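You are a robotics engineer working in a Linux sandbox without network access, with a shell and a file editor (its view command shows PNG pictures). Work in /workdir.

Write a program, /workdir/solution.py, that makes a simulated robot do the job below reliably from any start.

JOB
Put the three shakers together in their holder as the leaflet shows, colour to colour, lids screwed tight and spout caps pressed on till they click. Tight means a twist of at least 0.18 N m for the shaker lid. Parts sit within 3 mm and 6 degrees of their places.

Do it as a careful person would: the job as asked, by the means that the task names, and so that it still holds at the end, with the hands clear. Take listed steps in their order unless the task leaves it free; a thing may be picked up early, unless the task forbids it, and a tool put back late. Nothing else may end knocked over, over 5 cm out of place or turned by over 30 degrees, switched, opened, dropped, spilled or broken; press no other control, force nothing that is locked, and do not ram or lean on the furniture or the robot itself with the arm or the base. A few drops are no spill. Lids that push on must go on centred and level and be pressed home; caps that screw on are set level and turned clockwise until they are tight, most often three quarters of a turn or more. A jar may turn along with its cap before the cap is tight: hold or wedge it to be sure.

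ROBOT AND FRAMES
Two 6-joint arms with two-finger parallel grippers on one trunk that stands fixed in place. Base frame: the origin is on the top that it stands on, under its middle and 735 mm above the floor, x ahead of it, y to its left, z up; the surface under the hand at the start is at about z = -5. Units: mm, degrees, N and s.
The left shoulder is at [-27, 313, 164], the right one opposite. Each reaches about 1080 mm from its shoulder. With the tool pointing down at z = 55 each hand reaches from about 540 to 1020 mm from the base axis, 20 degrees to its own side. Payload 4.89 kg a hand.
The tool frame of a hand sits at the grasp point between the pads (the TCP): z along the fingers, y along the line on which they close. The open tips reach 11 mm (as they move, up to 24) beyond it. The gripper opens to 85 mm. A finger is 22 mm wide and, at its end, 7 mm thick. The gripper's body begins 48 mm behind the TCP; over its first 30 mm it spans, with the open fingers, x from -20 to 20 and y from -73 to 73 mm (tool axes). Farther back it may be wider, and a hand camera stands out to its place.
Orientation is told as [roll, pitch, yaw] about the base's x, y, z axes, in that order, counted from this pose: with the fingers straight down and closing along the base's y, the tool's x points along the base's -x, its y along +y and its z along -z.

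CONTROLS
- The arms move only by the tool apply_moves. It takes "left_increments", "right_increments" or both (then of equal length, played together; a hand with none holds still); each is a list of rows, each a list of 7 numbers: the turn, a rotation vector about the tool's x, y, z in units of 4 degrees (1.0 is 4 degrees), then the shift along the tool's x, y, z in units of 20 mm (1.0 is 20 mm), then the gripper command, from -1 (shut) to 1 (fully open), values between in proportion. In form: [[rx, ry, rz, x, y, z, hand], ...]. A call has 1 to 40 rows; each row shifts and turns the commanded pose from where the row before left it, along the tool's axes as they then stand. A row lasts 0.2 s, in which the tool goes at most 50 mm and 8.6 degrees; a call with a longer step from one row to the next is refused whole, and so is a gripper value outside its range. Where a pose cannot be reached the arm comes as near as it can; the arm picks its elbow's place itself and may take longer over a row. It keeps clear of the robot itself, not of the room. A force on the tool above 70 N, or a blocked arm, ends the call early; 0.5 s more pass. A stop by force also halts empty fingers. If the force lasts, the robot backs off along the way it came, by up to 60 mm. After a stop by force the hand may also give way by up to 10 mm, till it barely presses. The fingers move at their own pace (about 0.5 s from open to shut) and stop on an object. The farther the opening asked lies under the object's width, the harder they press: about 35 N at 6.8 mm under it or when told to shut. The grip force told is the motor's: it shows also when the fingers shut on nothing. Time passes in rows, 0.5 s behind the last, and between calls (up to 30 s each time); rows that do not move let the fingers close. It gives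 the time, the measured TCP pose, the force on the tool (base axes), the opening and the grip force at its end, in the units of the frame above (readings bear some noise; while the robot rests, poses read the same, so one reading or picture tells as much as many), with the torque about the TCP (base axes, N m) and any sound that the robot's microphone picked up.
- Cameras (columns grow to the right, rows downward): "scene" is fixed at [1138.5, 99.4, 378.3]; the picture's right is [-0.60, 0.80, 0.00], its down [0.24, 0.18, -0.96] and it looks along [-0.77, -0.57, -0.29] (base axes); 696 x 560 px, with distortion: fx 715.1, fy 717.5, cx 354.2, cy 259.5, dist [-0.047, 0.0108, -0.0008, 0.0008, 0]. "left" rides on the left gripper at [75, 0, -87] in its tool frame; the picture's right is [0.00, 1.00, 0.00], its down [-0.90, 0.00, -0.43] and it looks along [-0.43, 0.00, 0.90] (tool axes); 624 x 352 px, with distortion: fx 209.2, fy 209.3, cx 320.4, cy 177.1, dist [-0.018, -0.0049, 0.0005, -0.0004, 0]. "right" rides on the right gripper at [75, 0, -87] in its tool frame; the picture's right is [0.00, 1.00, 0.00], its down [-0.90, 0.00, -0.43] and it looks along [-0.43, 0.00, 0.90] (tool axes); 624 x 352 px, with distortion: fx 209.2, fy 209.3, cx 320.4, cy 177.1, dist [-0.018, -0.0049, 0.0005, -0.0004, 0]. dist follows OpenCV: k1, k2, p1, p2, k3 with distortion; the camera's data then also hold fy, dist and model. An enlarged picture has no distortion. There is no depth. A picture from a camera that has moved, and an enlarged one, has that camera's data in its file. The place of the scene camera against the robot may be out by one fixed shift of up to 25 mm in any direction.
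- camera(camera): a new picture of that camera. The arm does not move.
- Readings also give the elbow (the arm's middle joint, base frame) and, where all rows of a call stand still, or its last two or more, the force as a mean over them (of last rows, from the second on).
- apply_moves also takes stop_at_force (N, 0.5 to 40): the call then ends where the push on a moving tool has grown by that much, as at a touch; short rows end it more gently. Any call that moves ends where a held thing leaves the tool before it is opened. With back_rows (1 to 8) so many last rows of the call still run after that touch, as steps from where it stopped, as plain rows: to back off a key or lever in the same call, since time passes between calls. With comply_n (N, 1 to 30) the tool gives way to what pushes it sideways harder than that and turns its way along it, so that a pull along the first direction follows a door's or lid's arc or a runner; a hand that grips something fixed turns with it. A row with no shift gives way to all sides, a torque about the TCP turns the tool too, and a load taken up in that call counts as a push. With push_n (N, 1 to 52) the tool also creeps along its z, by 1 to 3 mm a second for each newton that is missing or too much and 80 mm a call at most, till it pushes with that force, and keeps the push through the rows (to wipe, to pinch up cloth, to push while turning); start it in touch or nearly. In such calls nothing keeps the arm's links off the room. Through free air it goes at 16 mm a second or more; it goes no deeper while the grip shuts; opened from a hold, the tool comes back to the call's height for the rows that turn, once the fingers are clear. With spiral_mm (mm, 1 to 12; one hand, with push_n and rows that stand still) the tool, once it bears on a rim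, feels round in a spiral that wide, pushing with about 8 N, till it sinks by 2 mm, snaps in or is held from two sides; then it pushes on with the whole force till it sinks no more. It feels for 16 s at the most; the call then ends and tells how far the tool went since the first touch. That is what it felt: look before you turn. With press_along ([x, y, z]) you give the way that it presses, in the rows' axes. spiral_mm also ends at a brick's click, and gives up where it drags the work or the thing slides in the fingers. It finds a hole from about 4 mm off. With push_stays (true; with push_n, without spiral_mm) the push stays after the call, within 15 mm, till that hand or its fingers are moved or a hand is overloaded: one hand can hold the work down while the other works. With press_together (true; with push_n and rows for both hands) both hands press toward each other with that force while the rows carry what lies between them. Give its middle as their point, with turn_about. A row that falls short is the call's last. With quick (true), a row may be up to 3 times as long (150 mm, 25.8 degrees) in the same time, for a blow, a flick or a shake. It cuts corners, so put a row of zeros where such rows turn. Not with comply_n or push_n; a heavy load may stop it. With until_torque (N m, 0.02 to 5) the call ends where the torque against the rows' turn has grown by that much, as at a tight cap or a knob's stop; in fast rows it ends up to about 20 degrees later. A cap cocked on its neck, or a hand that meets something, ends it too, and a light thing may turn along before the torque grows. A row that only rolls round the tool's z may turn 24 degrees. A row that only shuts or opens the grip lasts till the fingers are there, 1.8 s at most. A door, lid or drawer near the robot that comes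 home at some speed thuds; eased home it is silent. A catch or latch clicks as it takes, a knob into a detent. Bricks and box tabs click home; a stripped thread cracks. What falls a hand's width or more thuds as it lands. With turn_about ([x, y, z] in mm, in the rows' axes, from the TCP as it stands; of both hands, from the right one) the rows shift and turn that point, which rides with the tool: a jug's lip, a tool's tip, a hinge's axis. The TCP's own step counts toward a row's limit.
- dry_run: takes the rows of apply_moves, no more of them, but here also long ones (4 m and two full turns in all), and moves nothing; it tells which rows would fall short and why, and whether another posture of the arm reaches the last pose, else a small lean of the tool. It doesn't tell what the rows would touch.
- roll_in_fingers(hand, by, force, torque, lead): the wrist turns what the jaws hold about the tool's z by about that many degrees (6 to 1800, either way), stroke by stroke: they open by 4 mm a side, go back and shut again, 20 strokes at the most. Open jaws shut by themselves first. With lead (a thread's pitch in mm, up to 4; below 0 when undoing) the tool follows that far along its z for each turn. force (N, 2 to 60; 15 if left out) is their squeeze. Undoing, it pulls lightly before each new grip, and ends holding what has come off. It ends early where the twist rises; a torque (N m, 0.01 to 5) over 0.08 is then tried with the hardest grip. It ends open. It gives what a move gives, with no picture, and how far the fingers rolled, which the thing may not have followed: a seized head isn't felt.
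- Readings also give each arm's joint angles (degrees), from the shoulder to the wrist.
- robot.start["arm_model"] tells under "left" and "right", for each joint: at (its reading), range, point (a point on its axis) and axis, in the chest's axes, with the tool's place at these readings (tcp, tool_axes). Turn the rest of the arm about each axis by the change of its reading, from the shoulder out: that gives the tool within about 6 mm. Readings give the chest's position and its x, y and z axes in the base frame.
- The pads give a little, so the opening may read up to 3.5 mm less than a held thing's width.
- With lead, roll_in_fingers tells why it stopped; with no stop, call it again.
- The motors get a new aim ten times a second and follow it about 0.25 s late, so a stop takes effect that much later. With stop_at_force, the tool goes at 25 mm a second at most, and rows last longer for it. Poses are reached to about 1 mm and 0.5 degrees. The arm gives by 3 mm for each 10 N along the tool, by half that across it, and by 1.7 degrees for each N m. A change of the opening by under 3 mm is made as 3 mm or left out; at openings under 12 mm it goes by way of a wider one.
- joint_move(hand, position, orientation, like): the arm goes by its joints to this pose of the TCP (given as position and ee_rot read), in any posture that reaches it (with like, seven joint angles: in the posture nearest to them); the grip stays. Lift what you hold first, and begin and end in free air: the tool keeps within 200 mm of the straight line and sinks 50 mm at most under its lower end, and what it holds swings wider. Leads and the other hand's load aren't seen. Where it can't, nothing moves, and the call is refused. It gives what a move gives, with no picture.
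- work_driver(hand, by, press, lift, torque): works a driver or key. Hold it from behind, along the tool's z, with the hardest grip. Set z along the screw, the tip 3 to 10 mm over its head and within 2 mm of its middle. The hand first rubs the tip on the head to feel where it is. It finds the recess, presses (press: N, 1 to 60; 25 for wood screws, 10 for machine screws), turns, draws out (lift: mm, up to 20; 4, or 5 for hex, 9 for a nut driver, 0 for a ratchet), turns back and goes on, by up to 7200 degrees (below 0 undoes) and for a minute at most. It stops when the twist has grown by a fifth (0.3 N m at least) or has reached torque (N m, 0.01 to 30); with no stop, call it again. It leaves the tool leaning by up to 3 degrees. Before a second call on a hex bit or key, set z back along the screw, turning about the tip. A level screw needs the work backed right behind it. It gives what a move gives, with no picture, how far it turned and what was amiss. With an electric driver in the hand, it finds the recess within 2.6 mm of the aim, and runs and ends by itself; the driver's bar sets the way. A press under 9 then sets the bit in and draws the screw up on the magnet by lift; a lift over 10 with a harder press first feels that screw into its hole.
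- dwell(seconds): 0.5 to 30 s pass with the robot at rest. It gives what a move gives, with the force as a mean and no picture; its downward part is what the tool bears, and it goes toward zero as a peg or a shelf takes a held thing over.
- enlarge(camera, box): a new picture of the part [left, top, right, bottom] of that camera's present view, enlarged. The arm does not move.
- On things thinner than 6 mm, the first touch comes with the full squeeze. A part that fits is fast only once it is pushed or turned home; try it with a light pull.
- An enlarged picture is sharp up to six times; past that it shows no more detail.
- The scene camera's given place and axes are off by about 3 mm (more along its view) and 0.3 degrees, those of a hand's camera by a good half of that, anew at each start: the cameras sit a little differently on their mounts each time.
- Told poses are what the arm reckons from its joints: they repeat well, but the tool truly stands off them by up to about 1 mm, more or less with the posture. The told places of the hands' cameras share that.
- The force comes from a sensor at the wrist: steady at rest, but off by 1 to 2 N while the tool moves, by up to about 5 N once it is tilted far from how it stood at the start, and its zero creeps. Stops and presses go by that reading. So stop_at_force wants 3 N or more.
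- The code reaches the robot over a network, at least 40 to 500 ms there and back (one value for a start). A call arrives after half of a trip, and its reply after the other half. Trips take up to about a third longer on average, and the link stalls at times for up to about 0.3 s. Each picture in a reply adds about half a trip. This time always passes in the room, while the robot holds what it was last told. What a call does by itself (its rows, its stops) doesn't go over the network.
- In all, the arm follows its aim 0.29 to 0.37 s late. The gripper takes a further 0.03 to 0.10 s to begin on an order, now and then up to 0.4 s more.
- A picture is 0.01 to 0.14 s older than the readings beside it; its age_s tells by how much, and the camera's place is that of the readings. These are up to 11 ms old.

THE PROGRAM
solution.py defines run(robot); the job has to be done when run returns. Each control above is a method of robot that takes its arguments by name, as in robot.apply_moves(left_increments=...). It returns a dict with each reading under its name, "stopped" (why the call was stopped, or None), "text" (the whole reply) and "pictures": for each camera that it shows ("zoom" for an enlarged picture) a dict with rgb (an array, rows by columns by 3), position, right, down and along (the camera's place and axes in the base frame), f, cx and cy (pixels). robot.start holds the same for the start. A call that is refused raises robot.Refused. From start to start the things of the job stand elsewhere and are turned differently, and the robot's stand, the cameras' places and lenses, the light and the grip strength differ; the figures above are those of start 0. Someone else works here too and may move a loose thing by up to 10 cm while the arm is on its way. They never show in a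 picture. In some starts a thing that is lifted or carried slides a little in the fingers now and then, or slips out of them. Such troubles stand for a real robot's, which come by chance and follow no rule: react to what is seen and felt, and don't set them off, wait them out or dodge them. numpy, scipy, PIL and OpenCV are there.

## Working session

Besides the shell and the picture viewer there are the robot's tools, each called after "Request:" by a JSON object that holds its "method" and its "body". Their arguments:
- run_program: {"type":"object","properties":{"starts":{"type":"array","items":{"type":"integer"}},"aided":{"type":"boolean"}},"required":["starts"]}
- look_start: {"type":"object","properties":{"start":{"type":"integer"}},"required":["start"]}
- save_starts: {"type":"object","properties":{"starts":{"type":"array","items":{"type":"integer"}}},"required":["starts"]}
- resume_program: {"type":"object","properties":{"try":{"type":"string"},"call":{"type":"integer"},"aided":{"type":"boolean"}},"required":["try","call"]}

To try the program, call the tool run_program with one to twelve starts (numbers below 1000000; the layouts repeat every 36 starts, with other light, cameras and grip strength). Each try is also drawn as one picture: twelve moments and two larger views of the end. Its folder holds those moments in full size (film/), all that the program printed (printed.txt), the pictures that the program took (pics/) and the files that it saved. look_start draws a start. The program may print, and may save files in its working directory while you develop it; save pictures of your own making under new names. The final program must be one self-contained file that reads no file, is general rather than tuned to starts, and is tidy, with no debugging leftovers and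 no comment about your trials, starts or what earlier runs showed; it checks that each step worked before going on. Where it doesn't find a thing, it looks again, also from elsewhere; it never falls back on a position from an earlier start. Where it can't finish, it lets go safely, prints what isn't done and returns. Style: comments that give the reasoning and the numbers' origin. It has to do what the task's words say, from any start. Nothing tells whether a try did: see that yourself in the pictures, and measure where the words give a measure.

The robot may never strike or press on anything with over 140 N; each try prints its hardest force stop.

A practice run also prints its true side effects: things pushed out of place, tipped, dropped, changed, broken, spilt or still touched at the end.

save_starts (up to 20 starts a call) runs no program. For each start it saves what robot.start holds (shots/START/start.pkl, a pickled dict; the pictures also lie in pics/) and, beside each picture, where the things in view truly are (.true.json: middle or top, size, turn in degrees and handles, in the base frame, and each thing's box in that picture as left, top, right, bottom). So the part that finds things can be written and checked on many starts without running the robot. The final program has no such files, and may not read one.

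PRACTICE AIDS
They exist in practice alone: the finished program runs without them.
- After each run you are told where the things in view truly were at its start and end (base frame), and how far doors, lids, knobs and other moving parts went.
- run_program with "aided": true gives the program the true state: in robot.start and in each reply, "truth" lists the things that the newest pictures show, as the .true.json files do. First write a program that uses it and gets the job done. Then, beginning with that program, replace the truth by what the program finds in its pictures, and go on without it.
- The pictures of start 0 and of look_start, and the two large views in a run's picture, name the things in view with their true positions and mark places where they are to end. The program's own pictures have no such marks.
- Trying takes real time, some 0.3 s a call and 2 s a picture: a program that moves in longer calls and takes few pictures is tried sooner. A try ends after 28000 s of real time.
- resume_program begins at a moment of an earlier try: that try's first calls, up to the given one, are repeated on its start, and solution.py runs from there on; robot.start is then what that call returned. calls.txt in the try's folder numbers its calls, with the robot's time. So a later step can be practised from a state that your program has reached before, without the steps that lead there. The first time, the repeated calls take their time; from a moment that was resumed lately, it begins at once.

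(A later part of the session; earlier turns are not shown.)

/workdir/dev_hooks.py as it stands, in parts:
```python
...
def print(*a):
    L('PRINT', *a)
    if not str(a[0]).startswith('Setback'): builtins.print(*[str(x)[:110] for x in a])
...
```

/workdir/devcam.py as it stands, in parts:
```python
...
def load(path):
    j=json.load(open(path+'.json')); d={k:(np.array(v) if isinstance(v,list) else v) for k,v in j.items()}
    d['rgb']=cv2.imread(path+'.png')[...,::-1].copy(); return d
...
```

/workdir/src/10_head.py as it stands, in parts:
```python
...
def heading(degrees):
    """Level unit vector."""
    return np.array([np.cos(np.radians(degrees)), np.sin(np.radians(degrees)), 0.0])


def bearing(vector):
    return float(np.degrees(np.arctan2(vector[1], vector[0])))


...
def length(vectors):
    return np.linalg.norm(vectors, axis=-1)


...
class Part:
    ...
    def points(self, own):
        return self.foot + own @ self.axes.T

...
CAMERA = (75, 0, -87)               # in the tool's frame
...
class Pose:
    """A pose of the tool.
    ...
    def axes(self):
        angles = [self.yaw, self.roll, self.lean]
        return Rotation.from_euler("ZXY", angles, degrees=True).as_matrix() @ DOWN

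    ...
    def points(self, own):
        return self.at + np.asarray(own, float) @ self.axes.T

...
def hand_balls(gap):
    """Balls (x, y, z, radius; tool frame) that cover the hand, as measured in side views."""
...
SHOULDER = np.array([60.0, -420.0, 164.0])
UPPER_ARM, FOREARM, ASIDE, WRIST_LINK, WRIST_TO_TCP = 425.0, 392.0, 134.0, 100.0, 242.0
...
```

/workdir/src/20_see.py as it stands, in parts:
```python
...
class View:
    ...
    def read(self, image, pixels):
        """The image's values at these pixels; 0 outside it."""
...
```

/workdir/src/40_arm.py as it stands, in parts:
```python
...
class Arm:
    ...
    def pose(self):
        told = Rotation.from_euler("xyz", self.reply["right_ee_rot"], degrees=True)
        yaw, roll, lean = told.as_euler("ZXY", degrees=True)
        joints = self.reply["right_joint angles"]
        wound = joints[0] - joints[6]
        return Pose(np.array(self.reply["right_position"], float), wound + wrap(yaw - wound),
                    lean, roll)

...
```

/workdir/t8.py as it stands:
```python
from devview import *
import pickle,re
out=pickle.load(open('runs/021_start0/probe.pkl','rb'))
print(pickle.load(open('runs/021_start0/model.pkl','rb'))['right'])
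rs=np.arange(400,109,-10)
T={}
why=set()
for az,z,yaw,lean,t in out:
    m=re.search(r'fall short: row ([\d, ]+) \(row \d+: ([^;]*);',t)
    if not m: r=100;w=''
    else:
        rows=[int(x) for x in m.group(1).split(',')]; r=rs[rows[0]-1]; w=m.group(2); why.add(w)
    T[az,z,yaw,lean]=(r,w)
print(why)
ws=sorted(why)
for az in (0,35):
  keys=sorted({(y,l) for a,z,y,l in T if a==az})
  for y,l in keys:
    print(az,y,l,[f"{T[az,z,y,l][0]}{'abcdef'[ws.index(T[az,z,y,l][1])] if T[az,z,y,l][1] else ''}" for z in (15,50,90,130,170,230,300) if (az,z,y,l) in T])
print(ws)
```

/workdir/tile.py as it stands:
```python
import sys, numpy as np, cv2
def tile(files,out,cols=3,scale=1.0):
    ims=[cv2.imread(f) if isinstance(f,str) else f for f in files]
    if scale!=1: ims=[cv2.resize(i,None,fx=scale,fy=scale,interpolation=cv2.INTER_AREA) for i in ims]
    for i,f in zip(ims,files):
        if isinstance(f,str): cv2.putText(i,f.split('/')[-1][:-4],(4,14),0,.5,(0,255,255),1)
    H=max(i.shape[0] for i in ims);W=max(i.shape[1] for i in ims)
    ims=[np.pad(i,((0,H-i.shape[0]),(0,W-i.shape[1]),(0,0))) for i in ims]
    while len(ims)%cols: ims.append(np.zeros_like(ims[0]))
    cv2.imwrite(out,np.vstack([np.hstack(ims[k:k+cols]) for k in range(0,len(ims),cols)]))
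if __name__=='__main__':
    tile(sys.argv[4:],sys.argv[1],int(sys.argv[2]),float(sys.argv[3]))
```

```bash
cd /workdir; cat >> t8.py <<'E'
def geo(pose):
    across, _, tool = pose.axes.T
    centre = pose.at - WRIST_TO_TCP * tool
    radius = length((centre - SHOULDER)[:2])
    if radius < ASIDE + 1: return None
    pan = bearing(centre - SHOULDER) - np.degrees(np.arcsin(ASIDE / radius))
    side = heading(pan + 90)
    link = np.cross(tool, side) / length(np.cross(tool, side))
    bend = centre - WRIST_LINK * link
    span = bend - ASIDE * side - SHOULDER
    f=heading(pan)
    return dict(span=length(span),sx=span@f,sz=span[2],radius=radius,elbow=180-np.degrees(np.arccos(np.clip((425**2+392**2-span@span)/(2*425*392),-1,1))),cam=length((pose.points(CAMERA)-SHOULDER)[:2]),cx=(centre-SHOULDER)@f,cz=centre[2]-164,tcp=length((pose.at-SHOULDER)[:2]))
print('-----')
R=[]
for (az,z,y,l),(r,w) in T.items():
    if az or 'body' not in w or r==400: continue
    g=geo(Pose(SHOULDER*[1,1,0]+X*(r+5)+Z*z,y,l))
    if g: R.append((g['sz'],g['sx'],g['span'],g['elbow'],g['cx'],g['cz'],g['cam'],g['tcp'],z,y,l))
R=np.array(sorted(R)); np.save('lim.npy',R)
for r in R[::5]: print(r.round().astype(int).tolist())
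E
python3 t8.py | sed -n '/-----/,$p'
```

```text
-----
[-18, 138, 140, 161, 222, 36, 346, 345, 15, 135, 40]
[44, 139, 146, 160, 238, 36, 225, 225, 15, 90, 40]
[64, 129, 144, 160, 229, 70, 247, 245, 15, 90, 25]
[72, 126, 145, 160, 226, 70, 348, 325, 15, -135, 25]
[79, 119, 143, 160, 218, 89, 351, 295, 15, -160, 10]
[83, 123, 148, 160, 212, 36, 114, 115, 15, 45, 40]
[93, 117, 149, 159, 217, 93, 266, 255, 15, -90, 0]
[95, 119, 152, 159, 219, 89, 188, 225, 15, 45, 10]
[99, 108, 146, 160, 208, 105, 227, 225, 50, 90, 25]
[102, 108, 149, 160, 203, 70, 246, 145, 15, -160, -25]
[107, 100, 146, 160, 192, 145, 318, 295, 90, 135, 25]
[108, 109, 153, 159, 208, 124, 319, 275, 50, 135, 10]
[113, 141, 180, 155, 231, 70, 164, 185, 15, -45, 25]
[121, 92, 152, 159, 192, 111, 175, 175, 90, 90, 40]
[126, 88, 154, 159, 186, 105, 125, 145, 50, 45, 25]
[128, 81, 151, 159, 181, 128, 297, 225, 50, -160, 0]
[135, 84, 159, 158, 179, 105, 226, 125, 50, -160, -25]
[138, 59, 150, 159, 158, 124, 106, 165, 50, 0, 10]
[143, 104, 177, 155, 197, 105, 217, 215, 50, -90, 25]
[147, 47, 154, 159, 145, 164, 270, 225, 90, 135, 10]
[154, 21, 156, 159, 120, 164, 185, 175, 90, 90, 10]
[162, 75, 179, 155, 174, 151, 155, 155, 130, 90, 40]
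[168, 42, 173, 156, 142, 168, 120, 195, 90, 0, 0]
[168, 58, 178, 155, 158, 164, 246, 175, 90, -135, -10]
[175, 29, 177, 155, 129, 185, 158, 155, 130, 90, 25]
[178, 62, 188, 154, 161, 164, 213, 205, 90, -90, 10]
[183, 104, 210, 151, 197, 145, 217, 215, 90, -90, 25]
[187, 18, 188, 154, 117, 204, 250, 205, 130, 135, 10]
[194, 6, 194, 153, 105, 204, 175, 165, 130, 90, 10]
[198, 57, 206, 151, 156, 185, 288, 265, 130, -135, 25]
[206, 88, 224, 148, 186, 185, 125, 145, 130, 45, 25]
[209, 70, 220, 149, 170, 204, 149, 185, 130, 45, 10]
[214, 69, 225, 148, 168, 204, 260, 175, 130, -160, -10]
[218, 59, 225, 148, 158, 204, 106, 165, 130, 0, 10]
[222, 115, 250, 145, 208, 185, 227, 225, 130, -90, 25]
[228, 64, 236, 147, 157, 191, 286, 285, 170, -135, 40]
[237, 57, 243, 146, 156, 244, 301, 245, 170, -160, 10]
[245, 64, 253, 144, 162, 225, 105, 125, 170, 45, 25]
[248, 44, 252, 144, 144, 244, 130, 165, 170, 45, 10]
[251, 166, 301, 137, 246, 191, 123, 125, 170, 0, 40]
[256, 96, 273, 141, 192, 225, 236, 135, 170, -160, -25]
[262, 115, 286, 139, 208, 225, 114, 145, 170, 0, 25]
[271, 52, 276, 141, 151, 285, 324, 295, 230, -160, 25]
[291, 53, 296, 138, 152, 304, 156, 245, 230, 0, -10]
[304, 32, 305, 136, 131, 285, 186, 245, 230, 45, -25]
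[306, 16, 306, 136, 116, 304, 111, 145, 230, 45, 10]
[308, 42, 311, 136, 142, 308, 209, 195, 230, 90, 0]
[313, -42, 316, 135, 48, 355, 218, 195, 300, 135, 25]
[319, 35, 321, 134, 134, 304, 205, 185, 230, 90, -10]
[327, 83, 337, 131, 174, 285, 115, 135, 230, -45, 25]
[363, -11, 363, 127, 89, 374, 166, 155, 300, 90, 10]
[377, 31, 379, 125, 131, 374, 165, 215, 300, 45, -10]
[378, 42, 380, 125, 142, 378, 267, 195, 300, -160, 0]
[391, 2, 391, 123, 100, 374, 102, 135, 300, -45, 10]
```

```bash
cd /workdir; cat >> t8.py <<'E'
print('=====')
def clr(pose):
    across, _, tool = pose.axes.T
    centre = pose.at - WRIST_TO_TCP * tool
    radius = length((centre - SHOULDER)[:2])
    if radius < ASIDE + 1: return None
    pan = bearing(centre - SHOULDER) - np.degrees(np.arcsin(ASIDE / radius))
    side = heading(pan + 90)
    link = np.cross(tool, side) / length(np.cross(tool, side))
    bend = centre - WRIST_LINK * link
    span = bend - ASIDE * side - SHOULDER
    if length(span)<140: return None
    along = (UPPER_ARM ** 2 - FOREARM ** 2 + length(span) ** 2) / (2 * length(span))
    way = span / length(span)
    elbow = SHOULDER + way * along + np.cross(way, side) * np.sqrt(UPPER_ARM ** 2 - along ** 2)
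    up=np.linspace(SHOULDER,elbow,40)+side*138
    def d(P): return length(np.atleast_2d(P)[:,None]-up[None]).min()
    hb=hand_balls(85); hp=pose.points(hb[:,:3])
    hand=(length(hp[:,None]-up[None]).min(1)-hb[:,3]).min()
    return length(span),d(bend),d(centre),hand,d(np.linspace(centre,pose.at-100*tool,10)),length((hp-SHOULDER)[:,:2]).min()
R=[]
for (az,z,y,l),(r,w) in T.items():
    if az or 'body' not in w or r==400: continue
    g=clr(Pose(SHOULDER*[1,1,0]+X*(r+5)+Z*z,y,l))
    if g and g[0]>158: R.append((*g,z,y,l))
R=np.array(R); R=R[np.argsort(R[:,3])]
for r in R[::6]: print(r.round().astype(int).tolist())
print(R.max(0).round())
E
python3 t8.py | sed -n '/=====/,$p'
```

```text
=====
[194, 178, 231, 69, 143, 146, 50, -90, 40]
[206, 189, 255, 74, 172, 167, 90, -45, 10]
[347, 300, 327, 76, 192, 90, 230, -45, 40]
[335, 292, 327, 79, 198, 135, 230, -90, 25]
[206, 189, 242, 80, 160, 195, 130, -135, 25]
[250, 227, 283, 81, 178, 170, 170, -135, 10]
[210, 193, 245, 81, 148, 155, 90, -90, 25]
[188, 173, 230, 82, 145, 125, 170, 135, 25]
[253, 229, 277, 83, 177, 91, 170, -135, -25]
[162, 149, 202, 84, 153, 213, 90, -135, 40]
[250, 227, 278, 84, 169, 165, 130, 90, -25]
[311, 275, 313, 85, 183, 119, 170, -45, 40]
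[286, 256, 304, 86, 187, 165, 170, 90, -25]
[265, 239, 291, 87, 176, 144, 170, -90, 10]
[321, 282, 327, 88, 200, 124, 230, 90, -10]
[212, 195, 252, 88, 156, 134, 130, -90, 0]
[207, 190, 250, 92, 169, 128, 90, -160, -25]
[224, 205, 262, 93, 177, 110, 130, 45, 25]
[196, 180, 247, 95, 170, 142, 130, 0, -10]
[239, 218, 269, 102, 186, 90, 130, 45, 40]
[311, 275, 333, 110, 218, 161, 230, -160, 0]
[228, 208, 270, 111, 176, 150, 170, 135, 10]
[217, 199, 259, 116, 183, 95, 170, -90, -25]
[198, 182, 264, 122, 209, 185, 170, 0, -25]
[391, 329, 369, 128, 239, 101, 300, -45, 10]
[272, 245, 297, 136, 200, 65, 230, 90, 25]
[268, 242, 286, 147, 211, 58, 230, 90, 40]
[363, 311, 370, 158, 257, 94, 300, 90, 10]
[276, 248, 319, 166, 237, 216, 230, -160, 25]
[358, 308, 377, 191, 274, 150, 300, -45, -10]
[391. 329. 384. 210. 293. 216. 300. 135.  40.]
```

```bash
cd /workdir; cat > t9.py <<'E'
from devview import *
import pickle,re
out=pickle.load(open('runs/021_start0/probe.pkl','rb'))
rs=np.arange(400,109,-10); T={}
for az,z,yaw,lean,t in out:
    m=re.search(r'fall short: row ([\d, ]+) \(row \d+: ([^;]*);',t)
    T[az,z,yaw,lean]=(rs[int(m.group(1).split(',')[0])-1],m.group(2)) if m else (100,'')
def geo(pose):
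    across, _, tool = pose.axes.T
    centre = pose.at - WRIST_TO_TCP * tool
    radius = length((centre - SHOULDER)[:2])
    if radius < ASIDE + 1: return None
    pan = bearing(centre - SHOULDER) - np.degrees(np.arcsin(ASIDE / radius))
    side = heading(pan + 90)
    link = np.cross(tool, side) / length(np.cross(tool, side))
    bend = centre - WRIST_LINK * link
    span = bend - ASIDE * side - SHOULDER
    if length(span)<140: return None
    along = (UPPER_ARM ** 2 - FOREARM ** 2 + length(span) ** 2) / (2 * length(span))
    way = span / length(span)
    elbow = SHOULDER + way * along + np.cross(way, side) * np.sqrt(UPPER_ARM ** 2 - along ** 2)
    return centre,tool,side,bend,span,elbow
def seg(a,b,c,d): return length(np.linspace(a,b,40)[:,None]-np.linspace(c,d,40)[None]).min()
if __name__=='__main__':
  R=[]
  for (az,z,y,l),(r,w) in T.items():
    if az or 'body' not in w or r==400: continue
    pose=Pose(SHOULDER*[1,1,0]+X*(r+5)+Z*z,y,l); g=geo(pose)
    if not g or length(g[4])<158: continue
    centre,tool,side,bend,span,elbow=g
    A=SHOULDER+138*side
    R.append((seg(A,elbow+7*side,centre,pose.at),seg(A,elbow+138*side,centre,pose.at),seg(SHOULDER,elbow,centre,pose.at),seg(SHOULDER,A,centre,pose.at),seg(SHOULDER*[1,1,0],SHOULDER,centre,pose.at),seg(elbow,SHOULDER+span,centre,pose.at),z,y,l))
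  R=np.array(R); print(np.percentile(R,[0,10,25,50,75,90,100],axis=0).round())
  R=R[np.argsort(R[:,1])]
  for r in R[::8]: print(r.round().astype(int).tolist())
E
python3 t9.py
```

```text
[[  97.   97.  125.   96.  115.  144.   15. -160.  -25.]
 [ 130.  130.  149.  122.  141.  159.   90. -160.  -25.]
 [ 138.  138.  165.  133.  165.  166.  130. -135.  -10.]
 [ 155.  155.  205.  148.  205.  167.  170.  -45.   10.]
 [ 172.  172.  229.  164.  228.  167.  230.   45.   25.]
 [ 196.  196.  254.  194.  254.  167.  300.   90.   40.]
 [ 261.  261.  340.  261.  340.  167.  300.  135.   40.]]
[97, 97, 155, 96, 155, 167, 170, -45, 25]
[112, 112, 206, 112, 206, 167, 230, -90, 25]
[130, 130, 165, 126, 165, 166, 130, -90, -10]
[133, 133, 205, 133, 205, 167, 130, 90, -10]
[135, 135, 168, 131, 168, 166, 230, 0, 10]
[138, 138, 205, 138, 205, 167, 90, -90, 10]
[138, 138, 189, 138, 175, 167, 90, -45, 25]
[142, 142, 195, 142, 195, 167, 130, 0, 0]
[146, 146, 224, 146, 224, 167, 170, 45, -10]
[150, 150, 233, 150, 233, 167, 90, 45, -25]
[152, 152, 125, 118, 125, 159, 170, -135, -25]
[155, 155, 226, 155, 205, 167, 15, -90, 40]
[155, 155, 220, 155, 220, 167, 90, -160, 10]
[158, 158, 204, 157, 204, 167, 170, -45, -10]
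[159, 159, 133, 126, 133, 159, 230, -135, -25]
[165, 165, 226, 165, 226, 167, 130, 0, -10]
[167, 167, 149, 142, 145, 159, 130, -135, -25]
[175, 175, 130, 129, 125, 153, 130, 45, 40]
[182, 182, 199, 176, 199, 166, 300, -135, -10]
[185, 185, 263, 185, 263, 167, 170, -160, 40]
[196, 196, 238, 196, 238, 167, 300, 90, 0]
[208, 208, 270, 208, 270, 167, 170, 0, -25]
[245, 245, 304, 245, 304, 167, 230, 0, -25]
```

```bash
cd /workdir; python3 - <<'E'
import json,numpy as np
T=json.load(open('truth.json'))
for k,v in (T.items() if isinstance(T,dict) else enumerate(T)):
    r=sorted((round(float(np.hypot(t['centre'][0]-60,t['centre'][1]+420))),t['name'][-6:],[round(x) for x in t['centre'][:2]]) for t in v if 'centre' in t and t['name'].split()[-1] in('bottle','cage','lid','cap'))
    if r[0][0]<235: print(k,[x for x in r if x[0]<235])
E
grep -n "blue bottle\|SETBACK\|DROP\|recover" runs/020_start41/log.txt | cut -c1-150 | head -40
```

```text
0 [(225, 'er lid', [284, -400])]
1 [(195, 'er lid', [254, -441])]
4 [(149, 'bottle', [193, -488])]
5 [(168, 'bottle', [227, -402])]
7 [(203, 'er lid', [188, -577]), (216, 'bottle', [269, -367])]
8 [(198, 'er lid', [256, -445])]
9 [(213, 'bottle', [255, -505])]
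12 [(225, 'g cage', [277, -479]), (234, 'bottle', [284, -353])]
19 [(148, 'er lid', [205, -449]), (232, 'bottle', [244, -561])]
21 [(213, 'ut cap', [273, -407])]
24 [(169, 'g cage', [229, -411])]
25 [(160, 'er lid', [210, -363])]
26 [(201, 'ut cap', [260, -444])]
28 [(189, 'g cage', [225, -512]), (213, 'er lid', [251, -326])]
29 [(187, 'bottle', [228, -503]), (231, 'er lid', [291, -424])]
32 [(186, 'g cage', [236, -480]), (223, 'er lid', [282, -399])]
34 [(221, 'ut cap', [280, -399])]
25:  77.4   see[23] <genexpr> blue bottle foot [ 227.3 -403.8   -5. ] d [2.8 2.9 0. ] tilt 0.0 m 0.86
26:  77.4   see[24] <genexpr> blue bottle foot [ 227.3 -403.8   -5. ] d [ 2.  -1.3  0. ] tilt 0.0 m 0.86
49: 151.8 pick blue bottle
51: 161.0   see[30] measure blue bottle foot [ 226.8 -402.7   -5. ] d [-0.5  1.1  0. ] tilt 0.0 m 0.83
53: 163.1   see[31] measure blue bottle foot [ 226.6 -402.7   -5. ] d [-0.2  0.   0. ] tilt 0.0 m 0.84
55: 164.4 SETBACK in pick the hand met something on its way down
57: 164.4 recover
62: 178.2   see[34] seen_in_seat blue bottle foot [ 426.6 -500.4    1. ] d [0. 0. 0.] tilt 0.0 m 0.00
81: 260.6 DROP red bottle foot [ 348.9 -556.4   74. ]
83: 262.2 SETBACK in place dropped on purpose
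85: 262.2 recover
90: 275.5   see[41] seen_in_seat blue bottle foot [ 426.6 -500.4    1. ] d [0. 0. 0.] tilt 0.0 m 0.00
120: 414.1 pick blue bottle
122: 424.2   see[49] measure blue bottle foot [ 242.5 -431.3   -5. ] d [ 2.3 -6.8  0. ] tilt 0.0 m 0.47
123: 424.2 SETBACK in pick the blue bottle has been moved
124: 424.2 PRINT Setback: the blue bottle has been moved
125: 424.2 recover
132: 438.1   see[54] seen_in_seat blue bottle foot [ 426.6 -500.4    1. ] d [0. 0. 0.] tilt 0.0 m 0.00
212: 707.9 SETBACK in place a move was stopped in row 5 (right hand): the held thing left the tool
214: 707.9 recover
226: 727.4   see[75] seen_in_seat blue bottle foot [ 426.6 -500.4    1. ] d [0. 0. 0.] tilt 0.0 m 0.00
237: 826.6 pick blue bottle
239: 838.5   see[76] measure blue bottle foot [ 248.3 -446.9   -5. ] d [0.1 0.  0. ] tilt 0.0 m 0.85
241: 840.6   see[77] measure blue bottle foot [ 248.3 -446.8   -5. ] d [0. 0. 0.] tilt 0.0 m 0.86
243: 844.5   see[78] measure blue bottle foot [ 248.3 -446.9   -5. ] d [-0.  -0.1  0. ] tilt 0.0 m 0.76
245: 846.6   see[79] pick blue bottle foot [ 248.4 -447.5   -5. ] d [ 0.1 -0.6  0. ] tilt 0.0 m 0.71
249: 848.7 DROP blue bottle foot [ 266.  -452.    40.8]
251: 850.6 SETBACK in place dropped on purpose
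253: 850.6 recover
265: 873.4   see[84] seen_in_seat blue bottle foot [ 426.6 -500.4    1. ] d [0. 0. 0.] tilt 0.0 m 0.00
291: 978.0 pick blue bottle
293: 983.9   see[92] measure blue bottle foot [ 376.9 -271.8   -5. ] d [-0.1 -0.5  0. ] tilt 0.0 m 0.84
294: 983.9 SETBACK in pick the blue bottle has been moved
295: 983.9 PRINT Setback: the blue bottle has been moved
296: 983.9 recover
305: 997.6   see[99] seen_in_seat blue bottle foot [ 426.6 -500.4    1. ] d [0. 0. 0.] tilt 0.0 m 0.00
312:1057.5 pick blue bottle
314:1064.9   see[100] measure blue bottle foot [ 377.2 -271.8   -5. ] d [ 0.  -0.3  0. ] tilt 0.0 m 0.85
316:1067.0   see[101] measure blue bottle foot [ 377.3 -271.8   -5. ] d [ 0.1 -0.1  0. ] tilt 0.0 m 0.85
318:1070.9   see[102] measure blue bottle foot [ 377.2 -271.8   -5. ] d [-0.1  0.   0. ] tilt 0.0 m 0.77
```

```bash
cd /workdir; for s in 52 55; do echo == $s; grep -n "Holder\|fit_any\|examine .* foot\|TRUE\|SETBACK\|^.* pick " runs/020_start$s/log.txt | cut -c1-140 | tail -24 | head -14; grep -m1 Holder runs/020_start$s/log.txt | cut -c1-120; done
```

```text
== 52
407:1398.3   TRUE [344.0, -507.0, 13.0] tilt 0 err 1.2 0 cpu 1.3
409:1421.1   TRUE [515.0, -416.0, 21.0] tilt 90 err 0.8 -0 cpu 1.6
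412:1421.1 pick red lid
420:1443.5   see[162] pick red lid foot [ 823.6 -282.9   -5. ] d [ 0.5 -0.6  0. ] tilt 0.0 m 1.00
444:1529.9 pick green lid
452:1549.2   see[171] pick green lid foot [ 345.3 -505.8   -5. ] d [ 0.9 -0.2  0. ] tilt 0.0 m 0.98
458:1554.1 SETBACK in place dropped on purpose
473:1634.8   TRUE [343.0, -506.0, 13.0] tilt 0 err 1.1 0 cpu 1.4
475:1657.8   TRUE [515.0, -416.0, 21.0] tilt 90 err 0.6 -0 cpu 1.8
478:1657.8 pick green lid
486:1678.9   see[182] pick green lid foot [ 345. -506.   -5.] d [ 0.5 -0.8  0. ] tilt 0.0 m 1.00
518:1779.6 pick red cap
526:1798.7   see[198] pick red cap foot [ 527.  -262.3   -5. ] d [ 0.8 -0.1  0. ] tilt 0.0 m 0.89
542:1837.2 pick green cap
 122.4 Holder(dot=array([ 566.2, -459.9,   31. ]), yaw=np.float64(-0.16973237217577336), order=('blue', 'green', 'red'))
== 55
446:1463.4   see[166] pick blue lid foot [ 578.6 -307.6   -5. ] d [0.8 0.  0. ] tilt 0.0 m 0.98
469:1542.0 pick red lid
470:1542.0 SETBACK in choose the hand has no room there
485:1620.3   TRUE [733.0, -529.0, 21.0] tilt 90 err 2.5 -0 cpu 1.8
488:1620.3 pick red lid
489:1620.3 SETBACK in choose the hand has no room there
504:1701.1   TRUE [733.0, -529.0, 21.0] tilt 90 err 2.6 -0 cpu 1.9
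507:1701.1 pick red lid
508:1701.1 SETBACK in choose the hand has no room there
523:1782.3   TRUE [733.0, -529.0, 21.0] tilt 90 err 2.7 -0 cpu 1.9
526:1782.3 pick red lid
527:1782.3 SETBACK in choose the hand has no room there
542:1863.8   TRUE [733.0, -529.0, 21.0] tilt 90 err 2.0 -0 cpu 1.9
545:1863.8 pick red lid
 118.1 Holder(dot=array([ 465.6, -459. ,   31. ]), yaw=np.float64(-0.10881628313795112), order=('blue', 'green', 'red'))
```

```bash
cd /workdir; cat src/20_see.py
```

```text
# -------------------------------------------------------------------------------------- pictures

def chroma(rgb):
    """log(R/G) and log(B/G): they keep their values in shade. The 6 calms the dark pixels."""
    logs = np.log(np.asarray(rgb, np.float32) + 6)
    return logs[..., [0, 2]] - logs[..., [1]]


@dataclass
class Lens:
    """What is learnt about the hand's camera at a start."""
    white: np.ndarray = field(default_factory=lambda: np.zeros(2))      # chroma of white
    error: np.ndarray = field(default_factory=lambda: np.zeros(6))      # shift, turn; own axes


class View:
    """A picture of the hand's camera, with the hand's pose and opening at that moment."""

    def __init__(self, picture, lens, hand, gap):
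        self.picture, self.lens, self.hand, self.gap = picture, lens, hand, gap
        self.rgb = cv2.GaussianBlur(np.asarray(picture["rgb"], np.float32), (0, 0), 0.7)
        self.told_axes = np.array([picture[k] for k in ("right", "down", "along")], float).T
        self.masks = {}

    def camera(self, error=None):
        """The camera's place and axes, with its mounting error taken out."""
        error = self.lens.error if error is None else error
        return (self.picture["position"] + self.told_axes @ error[:3],
                self.told_axes @ Rotation.from_rotvec(error[3:], degrees=True).as_matrix())

    @property
    def eye(self):
        return self.camera()[0]

    def project(self, points, error=None):
        eye, axes = self.camera(error)
        own = (points - eye) @ axes
        flat = own[..., :2] / np.maximum(own[..., 2:], 1.0)
        picture = self.picture
        if picture.get("dist") is not None:
            k1, k2, p1, p2, _ = picture["dist"]
            x, y = np.moveaxis(flat, -1, 0)
            r2 = np.minimum(x * x + y * y, 4.0)     # the polynomial folds back outside the picture
            gain = 1 + r2 * (k1 + r2 * k2)
            flat = np.stack([x * gain + 2 * p1 * x * y + p2 * (r2 + 2 * x * x),
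                             y * gain + p1 * (r2 + 2 * y * y) + 2 * p2 * x * y], -1)
        focal = [picture["f"], picture.get("fy", picture["f"])]
        return flat * focal + [picture["cx"], picture["cy"]]

    def pixels_per_mm(self, point):
        eye, axes = self.camera()
        return self.picture["f"] / max((point - eye) @ axes[:, 2], 1.0)

    def read(self, image, pixels):
        """The image's values at these pixels; 0 outside it."""
        flat = np.clip(pixels, -9, 9999).reshape(-1, 2).astype(np.float32)
        # remap takes fewer than 32767 columns, so the list is folded
        folded = np.resize(flat, (len(flat) // 1024 + 1, 1024, 2))
        values = cv2.remap(image, folded, None, cv2.INTER_LINEAR)
        return values.reshape(-1, *image.shape[2:])[:len(flat)].reshape(
            pixels.shape[:-1] + image.shape[2:])

    def cover(self, clouds):
        """Mask of what these convex clouds of points hide."""
        mask = np.zeros(self.rgb.shape[:2], np.float32)
        for cloud in clouds:
            pixels = np.clip(self.project(cloud), -20000, 20000).round().astype(np.int32)
            cv2.fillConvexPoly(mask, cv2.convexHull(pixels), 1.0)
        return mask

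    @cached_property
    def clear(self):
        """1 where the hand does not hide the view."""
        return 1 - self.cover([self.hand.points(cloud) for cloud in hand_outline(self.gap)])

    def mask(self, colour):
        """How much each pixel looks like that colour, from 0 to 1.

        Against white, wood lies along a = -0.3 b from b = -0.15 down; red has a > 0.4, green
        a < -0.2 and blue b > 0.25. The ramps sit half way.
        """
        if colour not in self.masks:
            a, b = np.moveaxis(chroma(self.rgb) - self.lens.white, -1, 0)
            light = self.rgb.max(-1) / np.percentile(self.rgb.max(-1), 80)
            off_wood = a + 0.32 * np.minimum(b, 0)
            if colour == "red":
                mask = ramp(off_wood, 0.10, 0.26)
            elif colour == "green":
                mask = ramp(-off_wood, 0.06, 0.17) * ramp(-b, -0.06, 0.02)
            elif colour == "blue":
                mask = ramp(b, 0.10, 0.24) * ramp(-a, -0.08, 0.0)
            elif colour == "white":
                mask = (ramp(b, -0.15, -0.08) * ramp(-b, -0.20, -0.12)
                        * ramp(-np.abs(off_wood), -0.13, -0.07) * ramp(light, 0.2, 0.3))
            else:
                mask = (ramp(-b, 0.11, 0.18) * ramp(-np.abs(off_wood), -0.16, -0.09)
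                        * ramp(light, 0.17, 0.27))
            self.masks[colour] = mask.astype(np.float32)
        return self.masks[colour]


def white_from_table(views):
    """The camera's colour cast. Most of what lies under the views is the table, and white is
    less red (-0.10) and more blue (+0.30) than its wood."""
    ground = grid(np.arange(330, 760, 6), np.arange(-560, -240, 6), [TABLE])
    seen = []
    for view in views:
        pixels = view.project(ground)
        seen.append(view.read(view.rgb, pixels)[view.read(view.clear, pixels) > 0.9])
    return np.median(chroma(np.vstack(seen)), 0) + [-0.10, 0.30]


# ---------------------------------------------------------------------- finding things from afar

def blob_scores(views, kind, colour, feet, hidden=()):
    """For each foot, how well an upright part there explains the views, from -1 to 1.

    It is the share of the colour just inside the part's outline less that just outside. Pixels
    of the other parts' colours and those behind the hidden clouds are no evidence either way.
    Near views count more. Glare and drawings fail, as they agree with one view only.
    """
    inner, outer, low, top = kind.blob
    ways = np.array([heading(a) for a in range(0, 360, 30)])
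    total, weight = np.zeros(len(feet)), np.full(len(feet), 0.15)
    for view in views:
        known = view.clear * (1 - view.cover(hidden))
        for other in COLOURS:
            if other != colour:
                known = known * (1 - view.mask(other))
        layers = np.dstack([view.mask(colour) * known, known])
        # Of an upright body, the outline is the top edge on the far side, the foot on the near
        far = (feet - view.eye) @ ways.T + kind.radius > 0
        rim = feet[:, None] + Z * np.where(far, top, low)[..., None]
        core = feet[:, None] + ways[::3] * inner / 2 + Z * np.linspace(low, top, 4)[:, None]
        inside = view.read(layers, view.project(np.hstack([rim + ways * inner, core]))).mean(1)
        outside = view.read(layers, view.project(rim + ways * outer)).mean(1)
        score = (inside[:, 0] / np.maximum(inside[:, 1], 0.3)
                 - outside[:, 0] / np.maximum(outside[:, 1], 0.3))
        trust = (inside[:, 1] * outside[:, 1]) ** 2 * (420 / length(feet - view.eye)) ** 3
        total += trust * score
        weight += trust
    return total / weight


def find_blobs(views, kind, colour, area, z=TABLE, hidden=(), least=0.3):
    """Where in the area (x0, x1, y0, y1) such a part may stand: (score, part), best first."""
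    step = min(kind.radius / 3, 5.0)
    feet = grid(np.arange(area[0], area[1], step), np.arange(area[2], area[3], step), [z])
    # Only places whose middle shows the colour in some view are worth the full test
    middles = feet + Z * kind.blob[3]
    feet = feet[np.max([v.read(v.mask(colour), v.project(middles)) for v in views], 0) > 0.3]
    found = []
    scores = blob_scores(views, kind, colour, feet, hidden) if len(feet) else np.zeros(1)
    while scores.max() > least and len(found) < 8:
        best = scores.argmax()
        apart = length(feet - feet[best])
        plateau = (apart < kind.radius) & (scores > scores[best] - 0.06)
        found.append((float(scores[best]), Part(kind, colour, feet[plateau].mean(0))))
        scores[apart < 2 * kind.radius] = -1
    return found


def find_holder(views, area):
    """The holder is where a red, a green and a blue dot lie in a row at the right spacing."""
    dots = [find_blobs(views, DOT, c, area, Holder.TOP, least=0.25) for c in COLOURS]
    best, most = None, 0.0
    for trio in product(*dots):
        for k in range(3):
            first, middle, last = (trio[(k + i) % 3][1] for i in range(3))
            span = last.foot - first.foot
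            crooked = length(middle.foot - first.foot - span / 2)
            score = sum(s for s, _ in trio)
            if abs(length(span) - 2 * Holder.PITCH) < 8 and crooked < 6 and score > most:
                order = (first.colour, middle.colour, last.colour)
                best, most = Holder(middle.foot, bearing(span), order), score
    if best is None:
        return None

    def pocket_light(holder):
        spots = np.vstack([holder.pocket_of(c) + grid((-18, 0, 18), (-18, 0, 18), [30])
                           for c in COLOURS])
        pixels = [view.project(spots) for view in views]
        return np.median(np.concatenate([v.read(v.rgb, p)[v.read(v.clear, p) > 0.9, 1]
                                         for v, p in zip(views, pixels)]))

    # The pockets lie on the darker side of the dots
    return min(best, Holder(best.dot, wrap(best.yaw + 180), best.order[::-1]), key=pocket_light)


def find_leaflet(views, holder):
    """Fits the board behind the holder: paper just inside its border, none just outside."""
    along, up = np.linspace(-190, 190, 12), np.linspace(30, 200, 5)
    inside = np.vstack([grid(along, [0], [8]), grid((-203, 203), [0], up),
                        grid(along[::3], [0], up)]) @ turn(X, Leaflet.LEAN).T
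    outside = np.vstack([grid(along, [7], [0]),
                         grid((-219, 219), [0], up) @ turn(X, Leaflet.LEAN).T])

    def best_of(edges, yaws):
        table = np.zeros((len(yaws), len(edges)))
        for row, yaw in zip(table, yaws):
            for own, sign in ((inside, 1), (outside, -1)):
                spots = edges[:, None] + own @ turn(Z, yaw).T
                paper, seen = sum(v.read(np.dstack([v.mask("white") * v.clear, v.clear]),
                                         v.project(spots)).sum(1) for v in views).T
                row += sign * paper / (seen + 5)
        k, j = np.unravel_index(table.argmax(), table.shape)
        return Leaflet(edges[j], yaws[k]), table.max()

    behind = grid(np.arange(-200, 201, 16), np.arange(-300, -80, 8), [0])
    rough, _ = best_of(holder.dot + Z * (TABLE - Holder.TOP) + behind @ turn(Z, holder.yaw).T,
                       holder.yaw + np.arange(-24, 25, 4))
    near = grid(np.arange(-20, 21, 4), np.arange(-10, 11, 2), [0])
    fine, score = best_of(rough.edge + near @ turn(Z, rough.yaw).T, rough.yaw + np.arange(-4, 5))
    return fine if score > 0.3 else None


# --------------------------------------------------------------------- measuring from close by

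def outline(view, part):
    """Points along the part's edges in the view: own coordinates, the outward normal in the
    picture, and whether the point lies on the outline rather than on a crease."""
    spacing = 1.2 * view.pixels_per_mm(part.middle)
    hulls = []
    eye = (view.eye - part.foot) @ part.axes[:, 2]
    creases = [ring(r, z) for r, z in part.kind.creases if (eye > z + 15 if z else eye < -15)]
    for cloud in [*part.kind.pieces, *creases]:
        pixels = view.project(part.points(cloud))
        order = cv2.convexHull(pixels.astype(np.float32), returnPoints=False)[:, 0]
        sides = np.roll(pixels[order], -1, 0) - pixels[order]
        normals = sides[:, ::-1] * [1, -1] / np.maximum(length(sides), 1e-6)[:, None]
        hulls.append((cloud[order], pixels[order], length(sides), normals))
    result = []
    for k, (own, _, sides, normals) in enumerate(hulls):
        ends = np.concatenate([[0], np.cumsum(sides)])
        marks = np.arange(0, ends[-1], spacing)
        side = np.searchsorted(ends, marks, "right") - 1
        share = ((marks - ends[side]) / sides[side])[:, None]
        points = own[side] * (1 - share) + np.roll(own, -1, 0)[side] * share
        pixels = view.project(part.points(points))
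        keep = np.ones(len(points), bool)
        is_outline = k < len(part.kind.pieces)
        for j, (_, corners, _, outward) in enumerate(hulls[:len(part.kind.pieces)]):
            if is_outline and j != k:
                keep &= (pixels @ outward.T - (corners * outward).sum(1)).max(1) > 0
        result.append((points[keep], normals[side][keep], np.full(keep.sum(), is_outline)))
    return [np.concatenate(column) for column in zip(*result)]


def edge_evidence(view, part, reach):
    """Searches across each edge, reach mm to both sides, for a step in the picture.

    Gives the points, their pixels and normals, the offsets tried (pixels), and for each point
    and offset how much it looks like the part's edge, from 0 to 1.
    """
    own, normals, is_outline = outline(view, part)
    scale = view.pixels_per_mm(part.middle)
    pixels = view.project(part.points(own))
    seen = np.min([view.read(view.clear, pixels + normals * scale * t) for t in (-1, 0, 1)], 0)
    own, normals, is_outline, pixels = (a[seen > 0.9] for a in (own, normals, is_outline, pixels))
    step = 0.15 * scale
    count = int(reach / 0.15)
    offsets = np.arange(-count, count + 1) * step
    line = pixels[:, None] + normals[:, None] * offsets[:, None]

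    def beside(image, mm):
        return view.read(image, line + normals[:, None] * max(abs(mm) * scale, 1.2) * np.sign(mm))

    tones = np.sqrt(view.rgb + 6)       # in square roots the grain is about even, dark or light
    contrast = length(beside(tones, 0.3) - beside(tones, -0.3))
    mask = view.mask(part.colour)
    inner, outer = beside(mask, -0.9), beside(mask, 0.9)
    # An outline has the part's colour inside and mostly another outside; a crease has it beside
    fitting = np.where(is_outline[:, None], inner * (1 - 0.6 * outer),
                       0.6 * np.maximum(inner, outer))
    visible = np.minimum(beside(view.clear, 0.9), beside(view.clear, -0.9))
    return own, pixels, normals, offsets, contrast / (contrast + 1.2) * fitting * visible


def nudged(part, freedoms, amounts):
    """The part moved by so many sigmas in each freedom: (shift, turn about its middle)."""
    shift, spin = np.tensordot(amounts, freedoms, 1)
    spin = Rotation.from_rotvec(spin, degrees=True).as_matrix()
    return replace(part, foot=part.middle + shift + spin @ (part.foot - part.middle),
                   axes=spin @ part.axes)


def slide(direction, sigma):
    return np.array([direction * sigma, np.zeros(3)])


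def swing(axis, sigma):
    return np.array([np.zeros(3), axis * sigma])


def fit_edges(views, guess, freedoms, reaches=(4, 3, 2, 1.2, 0.9)):
    """Moves the part, within its freedoms, till its edges lie on steps in the pictures.

    Gives the part and the share of its visible edge that has a step within half a millimetre.
    """
    freedoms = np.array(freedoms)
    amounts = np.zeros(len(freedoms))
    for reach in reaches:
        part = nudged(guess, freedoms, amounts)
        trials = [nudged(guess, freedoms, amounts + 0.01 * one) for one in np.eye(len(amounts))]
        slopes, misses, weights = [], [], []
        for view in views:
            own, pixels, normals, offsets, evidence = edge_evidence(view, part, reach)
            scale = view.pixels_per_mm(part.middle)
            best = (evidence * (1 - 0.3 * (offsets / offsets[-1]) ** 2)).argmax(1)
            misses.append(offsets[best] / scale)
            weights.append(ramp(evidence.max(1), 0.1, 0.6))
            slopes.append(np.column_stack([((view.project(t.points(own)) - pixels) * normals).sum(1)
                                           for t in trials]) / (0.01 * scale))
        slopes, misses, weights = map(np.concatenate, (slopes, misses, weights))
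        if weights.sum() < 8:
            return guess, 0.0
        step = np.zeros(len(amounts))
        for spread in reach * np.array([1, 0.6, 0.4, 0.25, 0.2, 0.2]):
            trust = weights / (1 + ((misses - slopes @ step) / spread) ** 2) ** 2
            step = np.linalg.solve(slopes.T * trust @ slopes + 0.5 * np.eye(len(step)),
                                   slopes.T @ (trust * misses) - 0.5 * amounts)
        amounts += step
    part = nudged(guess, freedoms, amounts)
    return part, edge_match(views, part)


def edge_match(views, part):
    steps = np.concatenate([edge_evidence(view, part, 0.5)[4].max(1) for view in views])
    return float(ramp(steps, 0.1, 0.35).mean()) if len(steps) > 20 else 0.0


def fit_upright(views, guess, turns=()):
    """Measures a part that stands on something level; a bottle's turn too, from those given."""
    freedoms = [slide(X, 6), slide(Y, 6)]
    if guess.kind is not BOTTLE or not turns:
        return fit_edges(views, guess, freedoms, (6, 4, 3, 2, 1.2, 0.9))
    return max((fit_edges(views, replace(guess, axes=turn(Z, yaw) @ guess.axes),
                          freedoms + [swing(Z, 20)], (7, 5, 4, 3, 2, 1.2, 0.9))
                for yaw in turns), key=lambda fit: fit[1])


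def fit_held(view, guess):
    """Measures a part in the fingers. It may have slid down, or swung about the pads."""
    across, jaws, along = view.hand.axes.T
    pads = view.hand.points([0, 0, tip_reach(view.gap) - 10])
    fits = []
    for drop, angle in product(np.arange(0, guess.kind.slide + 11, 5), (0, 7, -7)):
        spin = turn(jaws, angle)
        start = replace(guess, foot=pads + spin @ (guess.foot - pads) - Z * drop,
                        axes=spin @ guess.axes)
        part, match = fit_edges([view], start, [slide(across, 2), slide(jaws, 0.5),
                                                slide(along, 3), swing(jaws, 2.5)])
        # Of fits that are about as good, the one that has moved least is the likeliest
        fits.append((match - 0.004 * min(length(part.foot - guess.foot), 12), part, match))
    return max(fits, key=lambda fit: fit[0])[1:]


def middle_of_colour(views, colour, near, radius):
    """The point whose images lie amid the patches of that colour around near."""
    for _ in range(4):
        normal, right = np.zeros((3, 3)), np.zeros(3)
        for view in views:
            way = (near - view.eye) / length(near - view.eye)
            flat = np.eye(3) - np.outer(way, way)
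            disc = grid(*[np.linspace(-radius, radius, 41)] * 2) @ np.linalg.svd(flat)[2][:2]
            disc = near + disc[length(disc) < radius]
            weights = view.read(view.mask(colour) * view.clear, view.project(disc)) + 1e-6
            normal += flat
            right += flat @ np.average(disc, 0, weights)
        near = np.linalg.solve(normal + 0.01 * np.eye(3), right + 0.01 * near)
    return near


def rough_poses(views, kind, colour, middle, tilt):
    """Poses of that tilt round about the middle, as (score, part). As from afar, the colour
    should lie just inside the outline and not just outside."""
    shifts = grid(*[(-7.5, -4.5, -1.5, 1.5, 4.5, 7.5)] * 3)
    count = int(np.sin(np.radians(tilt)) * (48 if kind is BOTTLE else 20)) + 1
    yaws = (0, 30, 60) if kind is BOTTLE and count == 1 else np.arange(count) * 360 / count
    poses = []
    for yaw in yaws:
        axes = turn(Z, yaw) @ turn(Y, tilt)
        part = Part(kind, colour, middle - axes[:, 2] * kind.height / 2, axes)
        scores = np.zeros(len(shifts))
        for view in views:
            own, normals, is_outline = outline(view, part)
            moves = view.project(middle + shifts) - view.project(middle)
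            pixels = view.project(part.points(own[is_outline][::4])) + moves[:, None]
            out = normals[is_outline][::4] * 2.2 * view.pixels_per_mm(middle)
            mask = view.mask(colour)
            scores += (view.read(mask, pixels - out) - view.read(mask, pixels + out)).mean(1)
        poses.append((scores.max(), part.moved(shifts[scores.argmax()])))
    return poses


def best_unlike(poses, count):
    """The best few of (score, part) whose axes differ by 25 degrees or more."""
    chosen = []
    for _, part in sorted(poses, key=lambda pose: -pose[0]):
        if len(chosen) < count and all(part.axes[:, 2] @ c.axes[:, 2] < 0.9 for c in chosen):
            chosen.append(part)
    return chosen


def hollowness(view, part, radius, z):
    """How much darker a circle on the part is just inside than just outside: 0 for a plain
    face, about 0.5 for the mouth of a hole."""
    inside, rim = (view.read(view.rgb.max(-1), view.project(part.points(ring(radius + step, z))))
                   for step in (-1.6, 1.6))
    return float(1 - np.median((inside + 1) / (rim + 1)))


def right_way_round(views, cap):
    """A cap has the same outline either way round; its open end is the dark one."""
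    votes = 0.0
    for view, (z, outward) in product(views, ((0, -1), (CAP.height, 1))):
        sight = view.eye - cap.middle
        facing = max(outward * cap.axes[:, 2] @ sight / length(sight) - 0.15, 0)
        votes -= outward * facing * (hollowness(view, cap, CAP.creases[1][0], z) - 0.15)
    return cap if votes > 0 else replace(cap, foot=cap.points(Z * CAP.height),
                                         axes=cap.axes @ turn(X, 180))


def fit_any(views, kind, colour, near):
    """Measures a part that lies any way up, from views of it from several sides.

    Most likely it rests on the table in one of its few ways. That it lies on something else, or
    leans on it, is believed only if that matches clearly better.
    """
    middle = middle_of_colour(views, colour, near, np.hypot(kind.radius, kind.height / 2) + 4)
    tilts = {*kind.rests, 22, 45, 70, 112, 138, 160}
    rough = {tilt: rough_poses(views, kind, colour, middle, tilt) for tilt in tilts}
    reaches = (6, 4, 3, 2, 1.2, 0.9)
    fits = []
    for tilt in kind.rests:
        level = [slide(X, 4), slide(Y, 4)] + [swing(Z, 12)] * (kind is BOTTLE or tilt % 180 > 0)
        for start in best_unlike(rough[tilt], 2):
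            fits.append((0.12, *fit_edges(views, start.moved(Z * (TABLE - start.bottom)), level,
                                          reaches)))
            fits.append((0.06, *fit_edges(views, start, level + [slide(Z, 4)], reaches)))
    for start in best_unlike(sum(rough.values(), []), 6):
        spins = [swing(axis, 12) for axis in start.axes.T[:3 if kind is BOTTLE else 2]]
        fits.append((0.0, *fit_edges(views, start, [slide(a, 4) for a in np.eye(3)] + spins,
                                     reaches)))
    _, part, match = max((fit for fit in fits if fit[1].bottom > TABLE - 3),
                         key=lambda fit: fit[0] + fit[2])
    return (right_way_round(views, part) if kind is CAP else part), match


def calibrate(views, holder, lens):
    """Measures the holder and the camera's mounting error together, from the dots.

    The views are taken round one point with the wrist turned, so an error of the camera moves
    the dots in a circle. Gives the holder and the scatter (mm) that is left.
    """
    sights = []
    for view, colour in product(views, COLOURS):
        dot, match = fit_edges([view], Part(DOT, colour, holder.dot_of(colour)),
                               [slide(X, 6), slide(Y, 6)], (7, 5, 3, 2, 1.2, 0.9))
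        if match > 0.8:
            sights.append((view, colour, view.project(dot.foot)))
    if len(sights) < 7:
        return holder, np.inf

    def holder_at(values):
        return Holder(holder.dot + [*values[6:8], 0], holder.yaw + values[8], holder.order)

    def misses(values):
        dots = [holder_at(values).dot_of(colour) for _, colour, _ in sights]
        seen = [(view.project(dot, values[:6]) - pixel) / view.pixels_per_mm(dot)
                for dot, (view, _, pixel) in zip(dots, sights)]
        # The mount is told to be good to about 1.7 mm and 0.17 degrees, a sight to 0.15 mm
        return np.concatenate([*seen, 0.15 * values[:6] / np.repeat([1.7, 0.17], 3)])

    best = least_squares(misses, np.zeros(9), loss="soft_l1", f_scale=0.3)
    lens.error = best.x[:6]
    return holder_at(best.x), float(np.std(best.fun))
```

```bash
cd /workdir; python3 - <<'E'
import glob,re
R=[]
for f in glob.glob('runs/0[12][789 0]_*/log.txt'):
    L=open(f).read().splitlines(); last=''
    for i,l in enumerate(L):
        w=l.split()
        if len(w)>1 and w[1] in('pick','place','press','put_down'): last=' '.join(w[1:4])
        m=re.search(r'chose (.*) room (-?[\d.]+)',l)
        if m:
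            nxt=[x for x in L[i+1:i+9] if 'SETBACK' in x and 'purpose' not in x]
            R.append((float(m.group(2)),f[5:16],last,re.sub(' +',' ',m.group(1)),nxt[0][7:60] if nxt else ''))
R.sort(); print(len(R))
import itertools
for r in [r for r in R if r[2].startswith('pick')][:22]: print(*r)
print()
for r in [r for r in R if not r[2].startswith('pick')][:6]: print(*r)
E
```

```text
854
-1.5 020_start41 pick red bottle [ 360.6 -277. 28.6] [117.3 -3.2 0. ] 60 
-1.3 020_start50 pick green cap [ 657.8 -562.8 24.6] [-105. 25. 0.] 46 SETBACK in pick the hand met something on its way dow
-1.3 020_start50 pick green cap [ 658. -562.7 24.6] [-105. 25. 0.] 46 SETBACK in pick the hand met something on its way dow
-1.3 020_start50 pick green cap [ 658. -562.8 24.6] [-105. 25. 0.] 46 SETBACK in pick the hand met something on its way dow
-1.2 020_start50 pick green cap [ 657.8 -562.9 24.6] [-105. 25. 0.] 46 SETBACK in pick the hand met something on its way dow
-1.2 020_start50 pick green cap [ 657.9 -562.8 24.6] [-105. 25. 0.] 46 SETBACK in pick the hand met something on its way dow
-1.2 020_start50 pick green cap [ 657.9 -562.9 24.6] [-105. 25. 0.] 46 SETBACK in pick the hand met something on its way dow
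-1.2 020_start50 pick green cap [ 658. -562.8 24.6] [-105. 25. 0.] 46 SETBACK in pick the hand met something on its way dow
-1.2 020_start50 pick green cap [ 658. -562.9 24.6] [-105. 25. 0.] 46 SETBACK in pick the hand met something on its way dow
-1.2 020_start50 pick green cap [ 658. -562.9 24.6] [-105. 25. 0.] 46 SETBACK in pick the hand met something on its way dow
-1.2 020_start50 pick green cap [ 658. -562.9 24.6] [-105. 25. 0.] 46 SETBACK in pick the hand met something on its way dow
-1.2 020_start50 pick green cap [ 658. -562.9 24.6] [-105. 25. 0.] 46 SETBACK in pick the hand met something on its way dow
-1.2 020_start50 pick green cap [ 658.1 -562.9 24.6] [-105. 25. 0.] 46 SETBACK in pick the hand met something on its way dow
-1.1 020_start50 pick green cap [ 657.9 -562.9 24.6] [-105. 25. 0.] 46 SETBACK in pick the hand met something on its way dow
-1.1 020_start50 pick green cap [ 657.9 -563. 24.6] [-105. 25. 0.] 46 SETBACK in pick the hand met something on its way dow
-1.1 020_start50 pick green cap [ 658. -563. 24.6] [-105. 25. 0.] 46 SETBACK in pick the hand met something on its way dow
-1.1 020_start50 pick green cap [ 658. -563. 24.6] [-105. 25. 0.] 46 SETBACK in pick the hand met something on its way dow
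-1.1 020_start50 pick green cap [ 658.1 -562.9 24.6] [-105. 25. 0.] 46 SETBACK in pick the hand met something on its way dow
-0.9 020_start50 pick green cap [ 657.9 -563.2 24.6] [-105. 25. 0.] 46 SETBACK in pick the hand met something on its way dow
-0.9 020_start50 pick green cap [ 657.9 -563.2 24.6] [-105. 25. 0.] 46 SETBACK in pick the hand met something on its way dow
-0.3 020_start50 pick green cap [ 656.5 -563.7 24.6] [-105. 25. 0.] 46 SETBACK in pick the hand met something on its way dow
2.2 020_start56 pick blue cap [ 603.6 -482. 23.7] [90. 10. 0.] 46 

10.7 020_start51 place green [ 610.9 -549.1 91.9] [-179.9 18. 0. ] 66 
15.8 020_start58 put_down [ 478.6 -310.2 22.3] [-60. -0.1 0. ] 45.7 
16.0 020_start59 place green [ 514.4 -497.8 138.9] [120.1 10.1 0. ] 68 
16.2 020_start53 place red [ 702.7 -500.1 136.6] [-120. 0.1 0. ] 68 
16.3 018_start42 place blue [ 528. -498.9 137.1] [-74.9 -0. 0. ] 68 
16.3 018_start43 place red [ 552.1 -501.7 136. ] [-120.1 0.2 0. ] 68 
```

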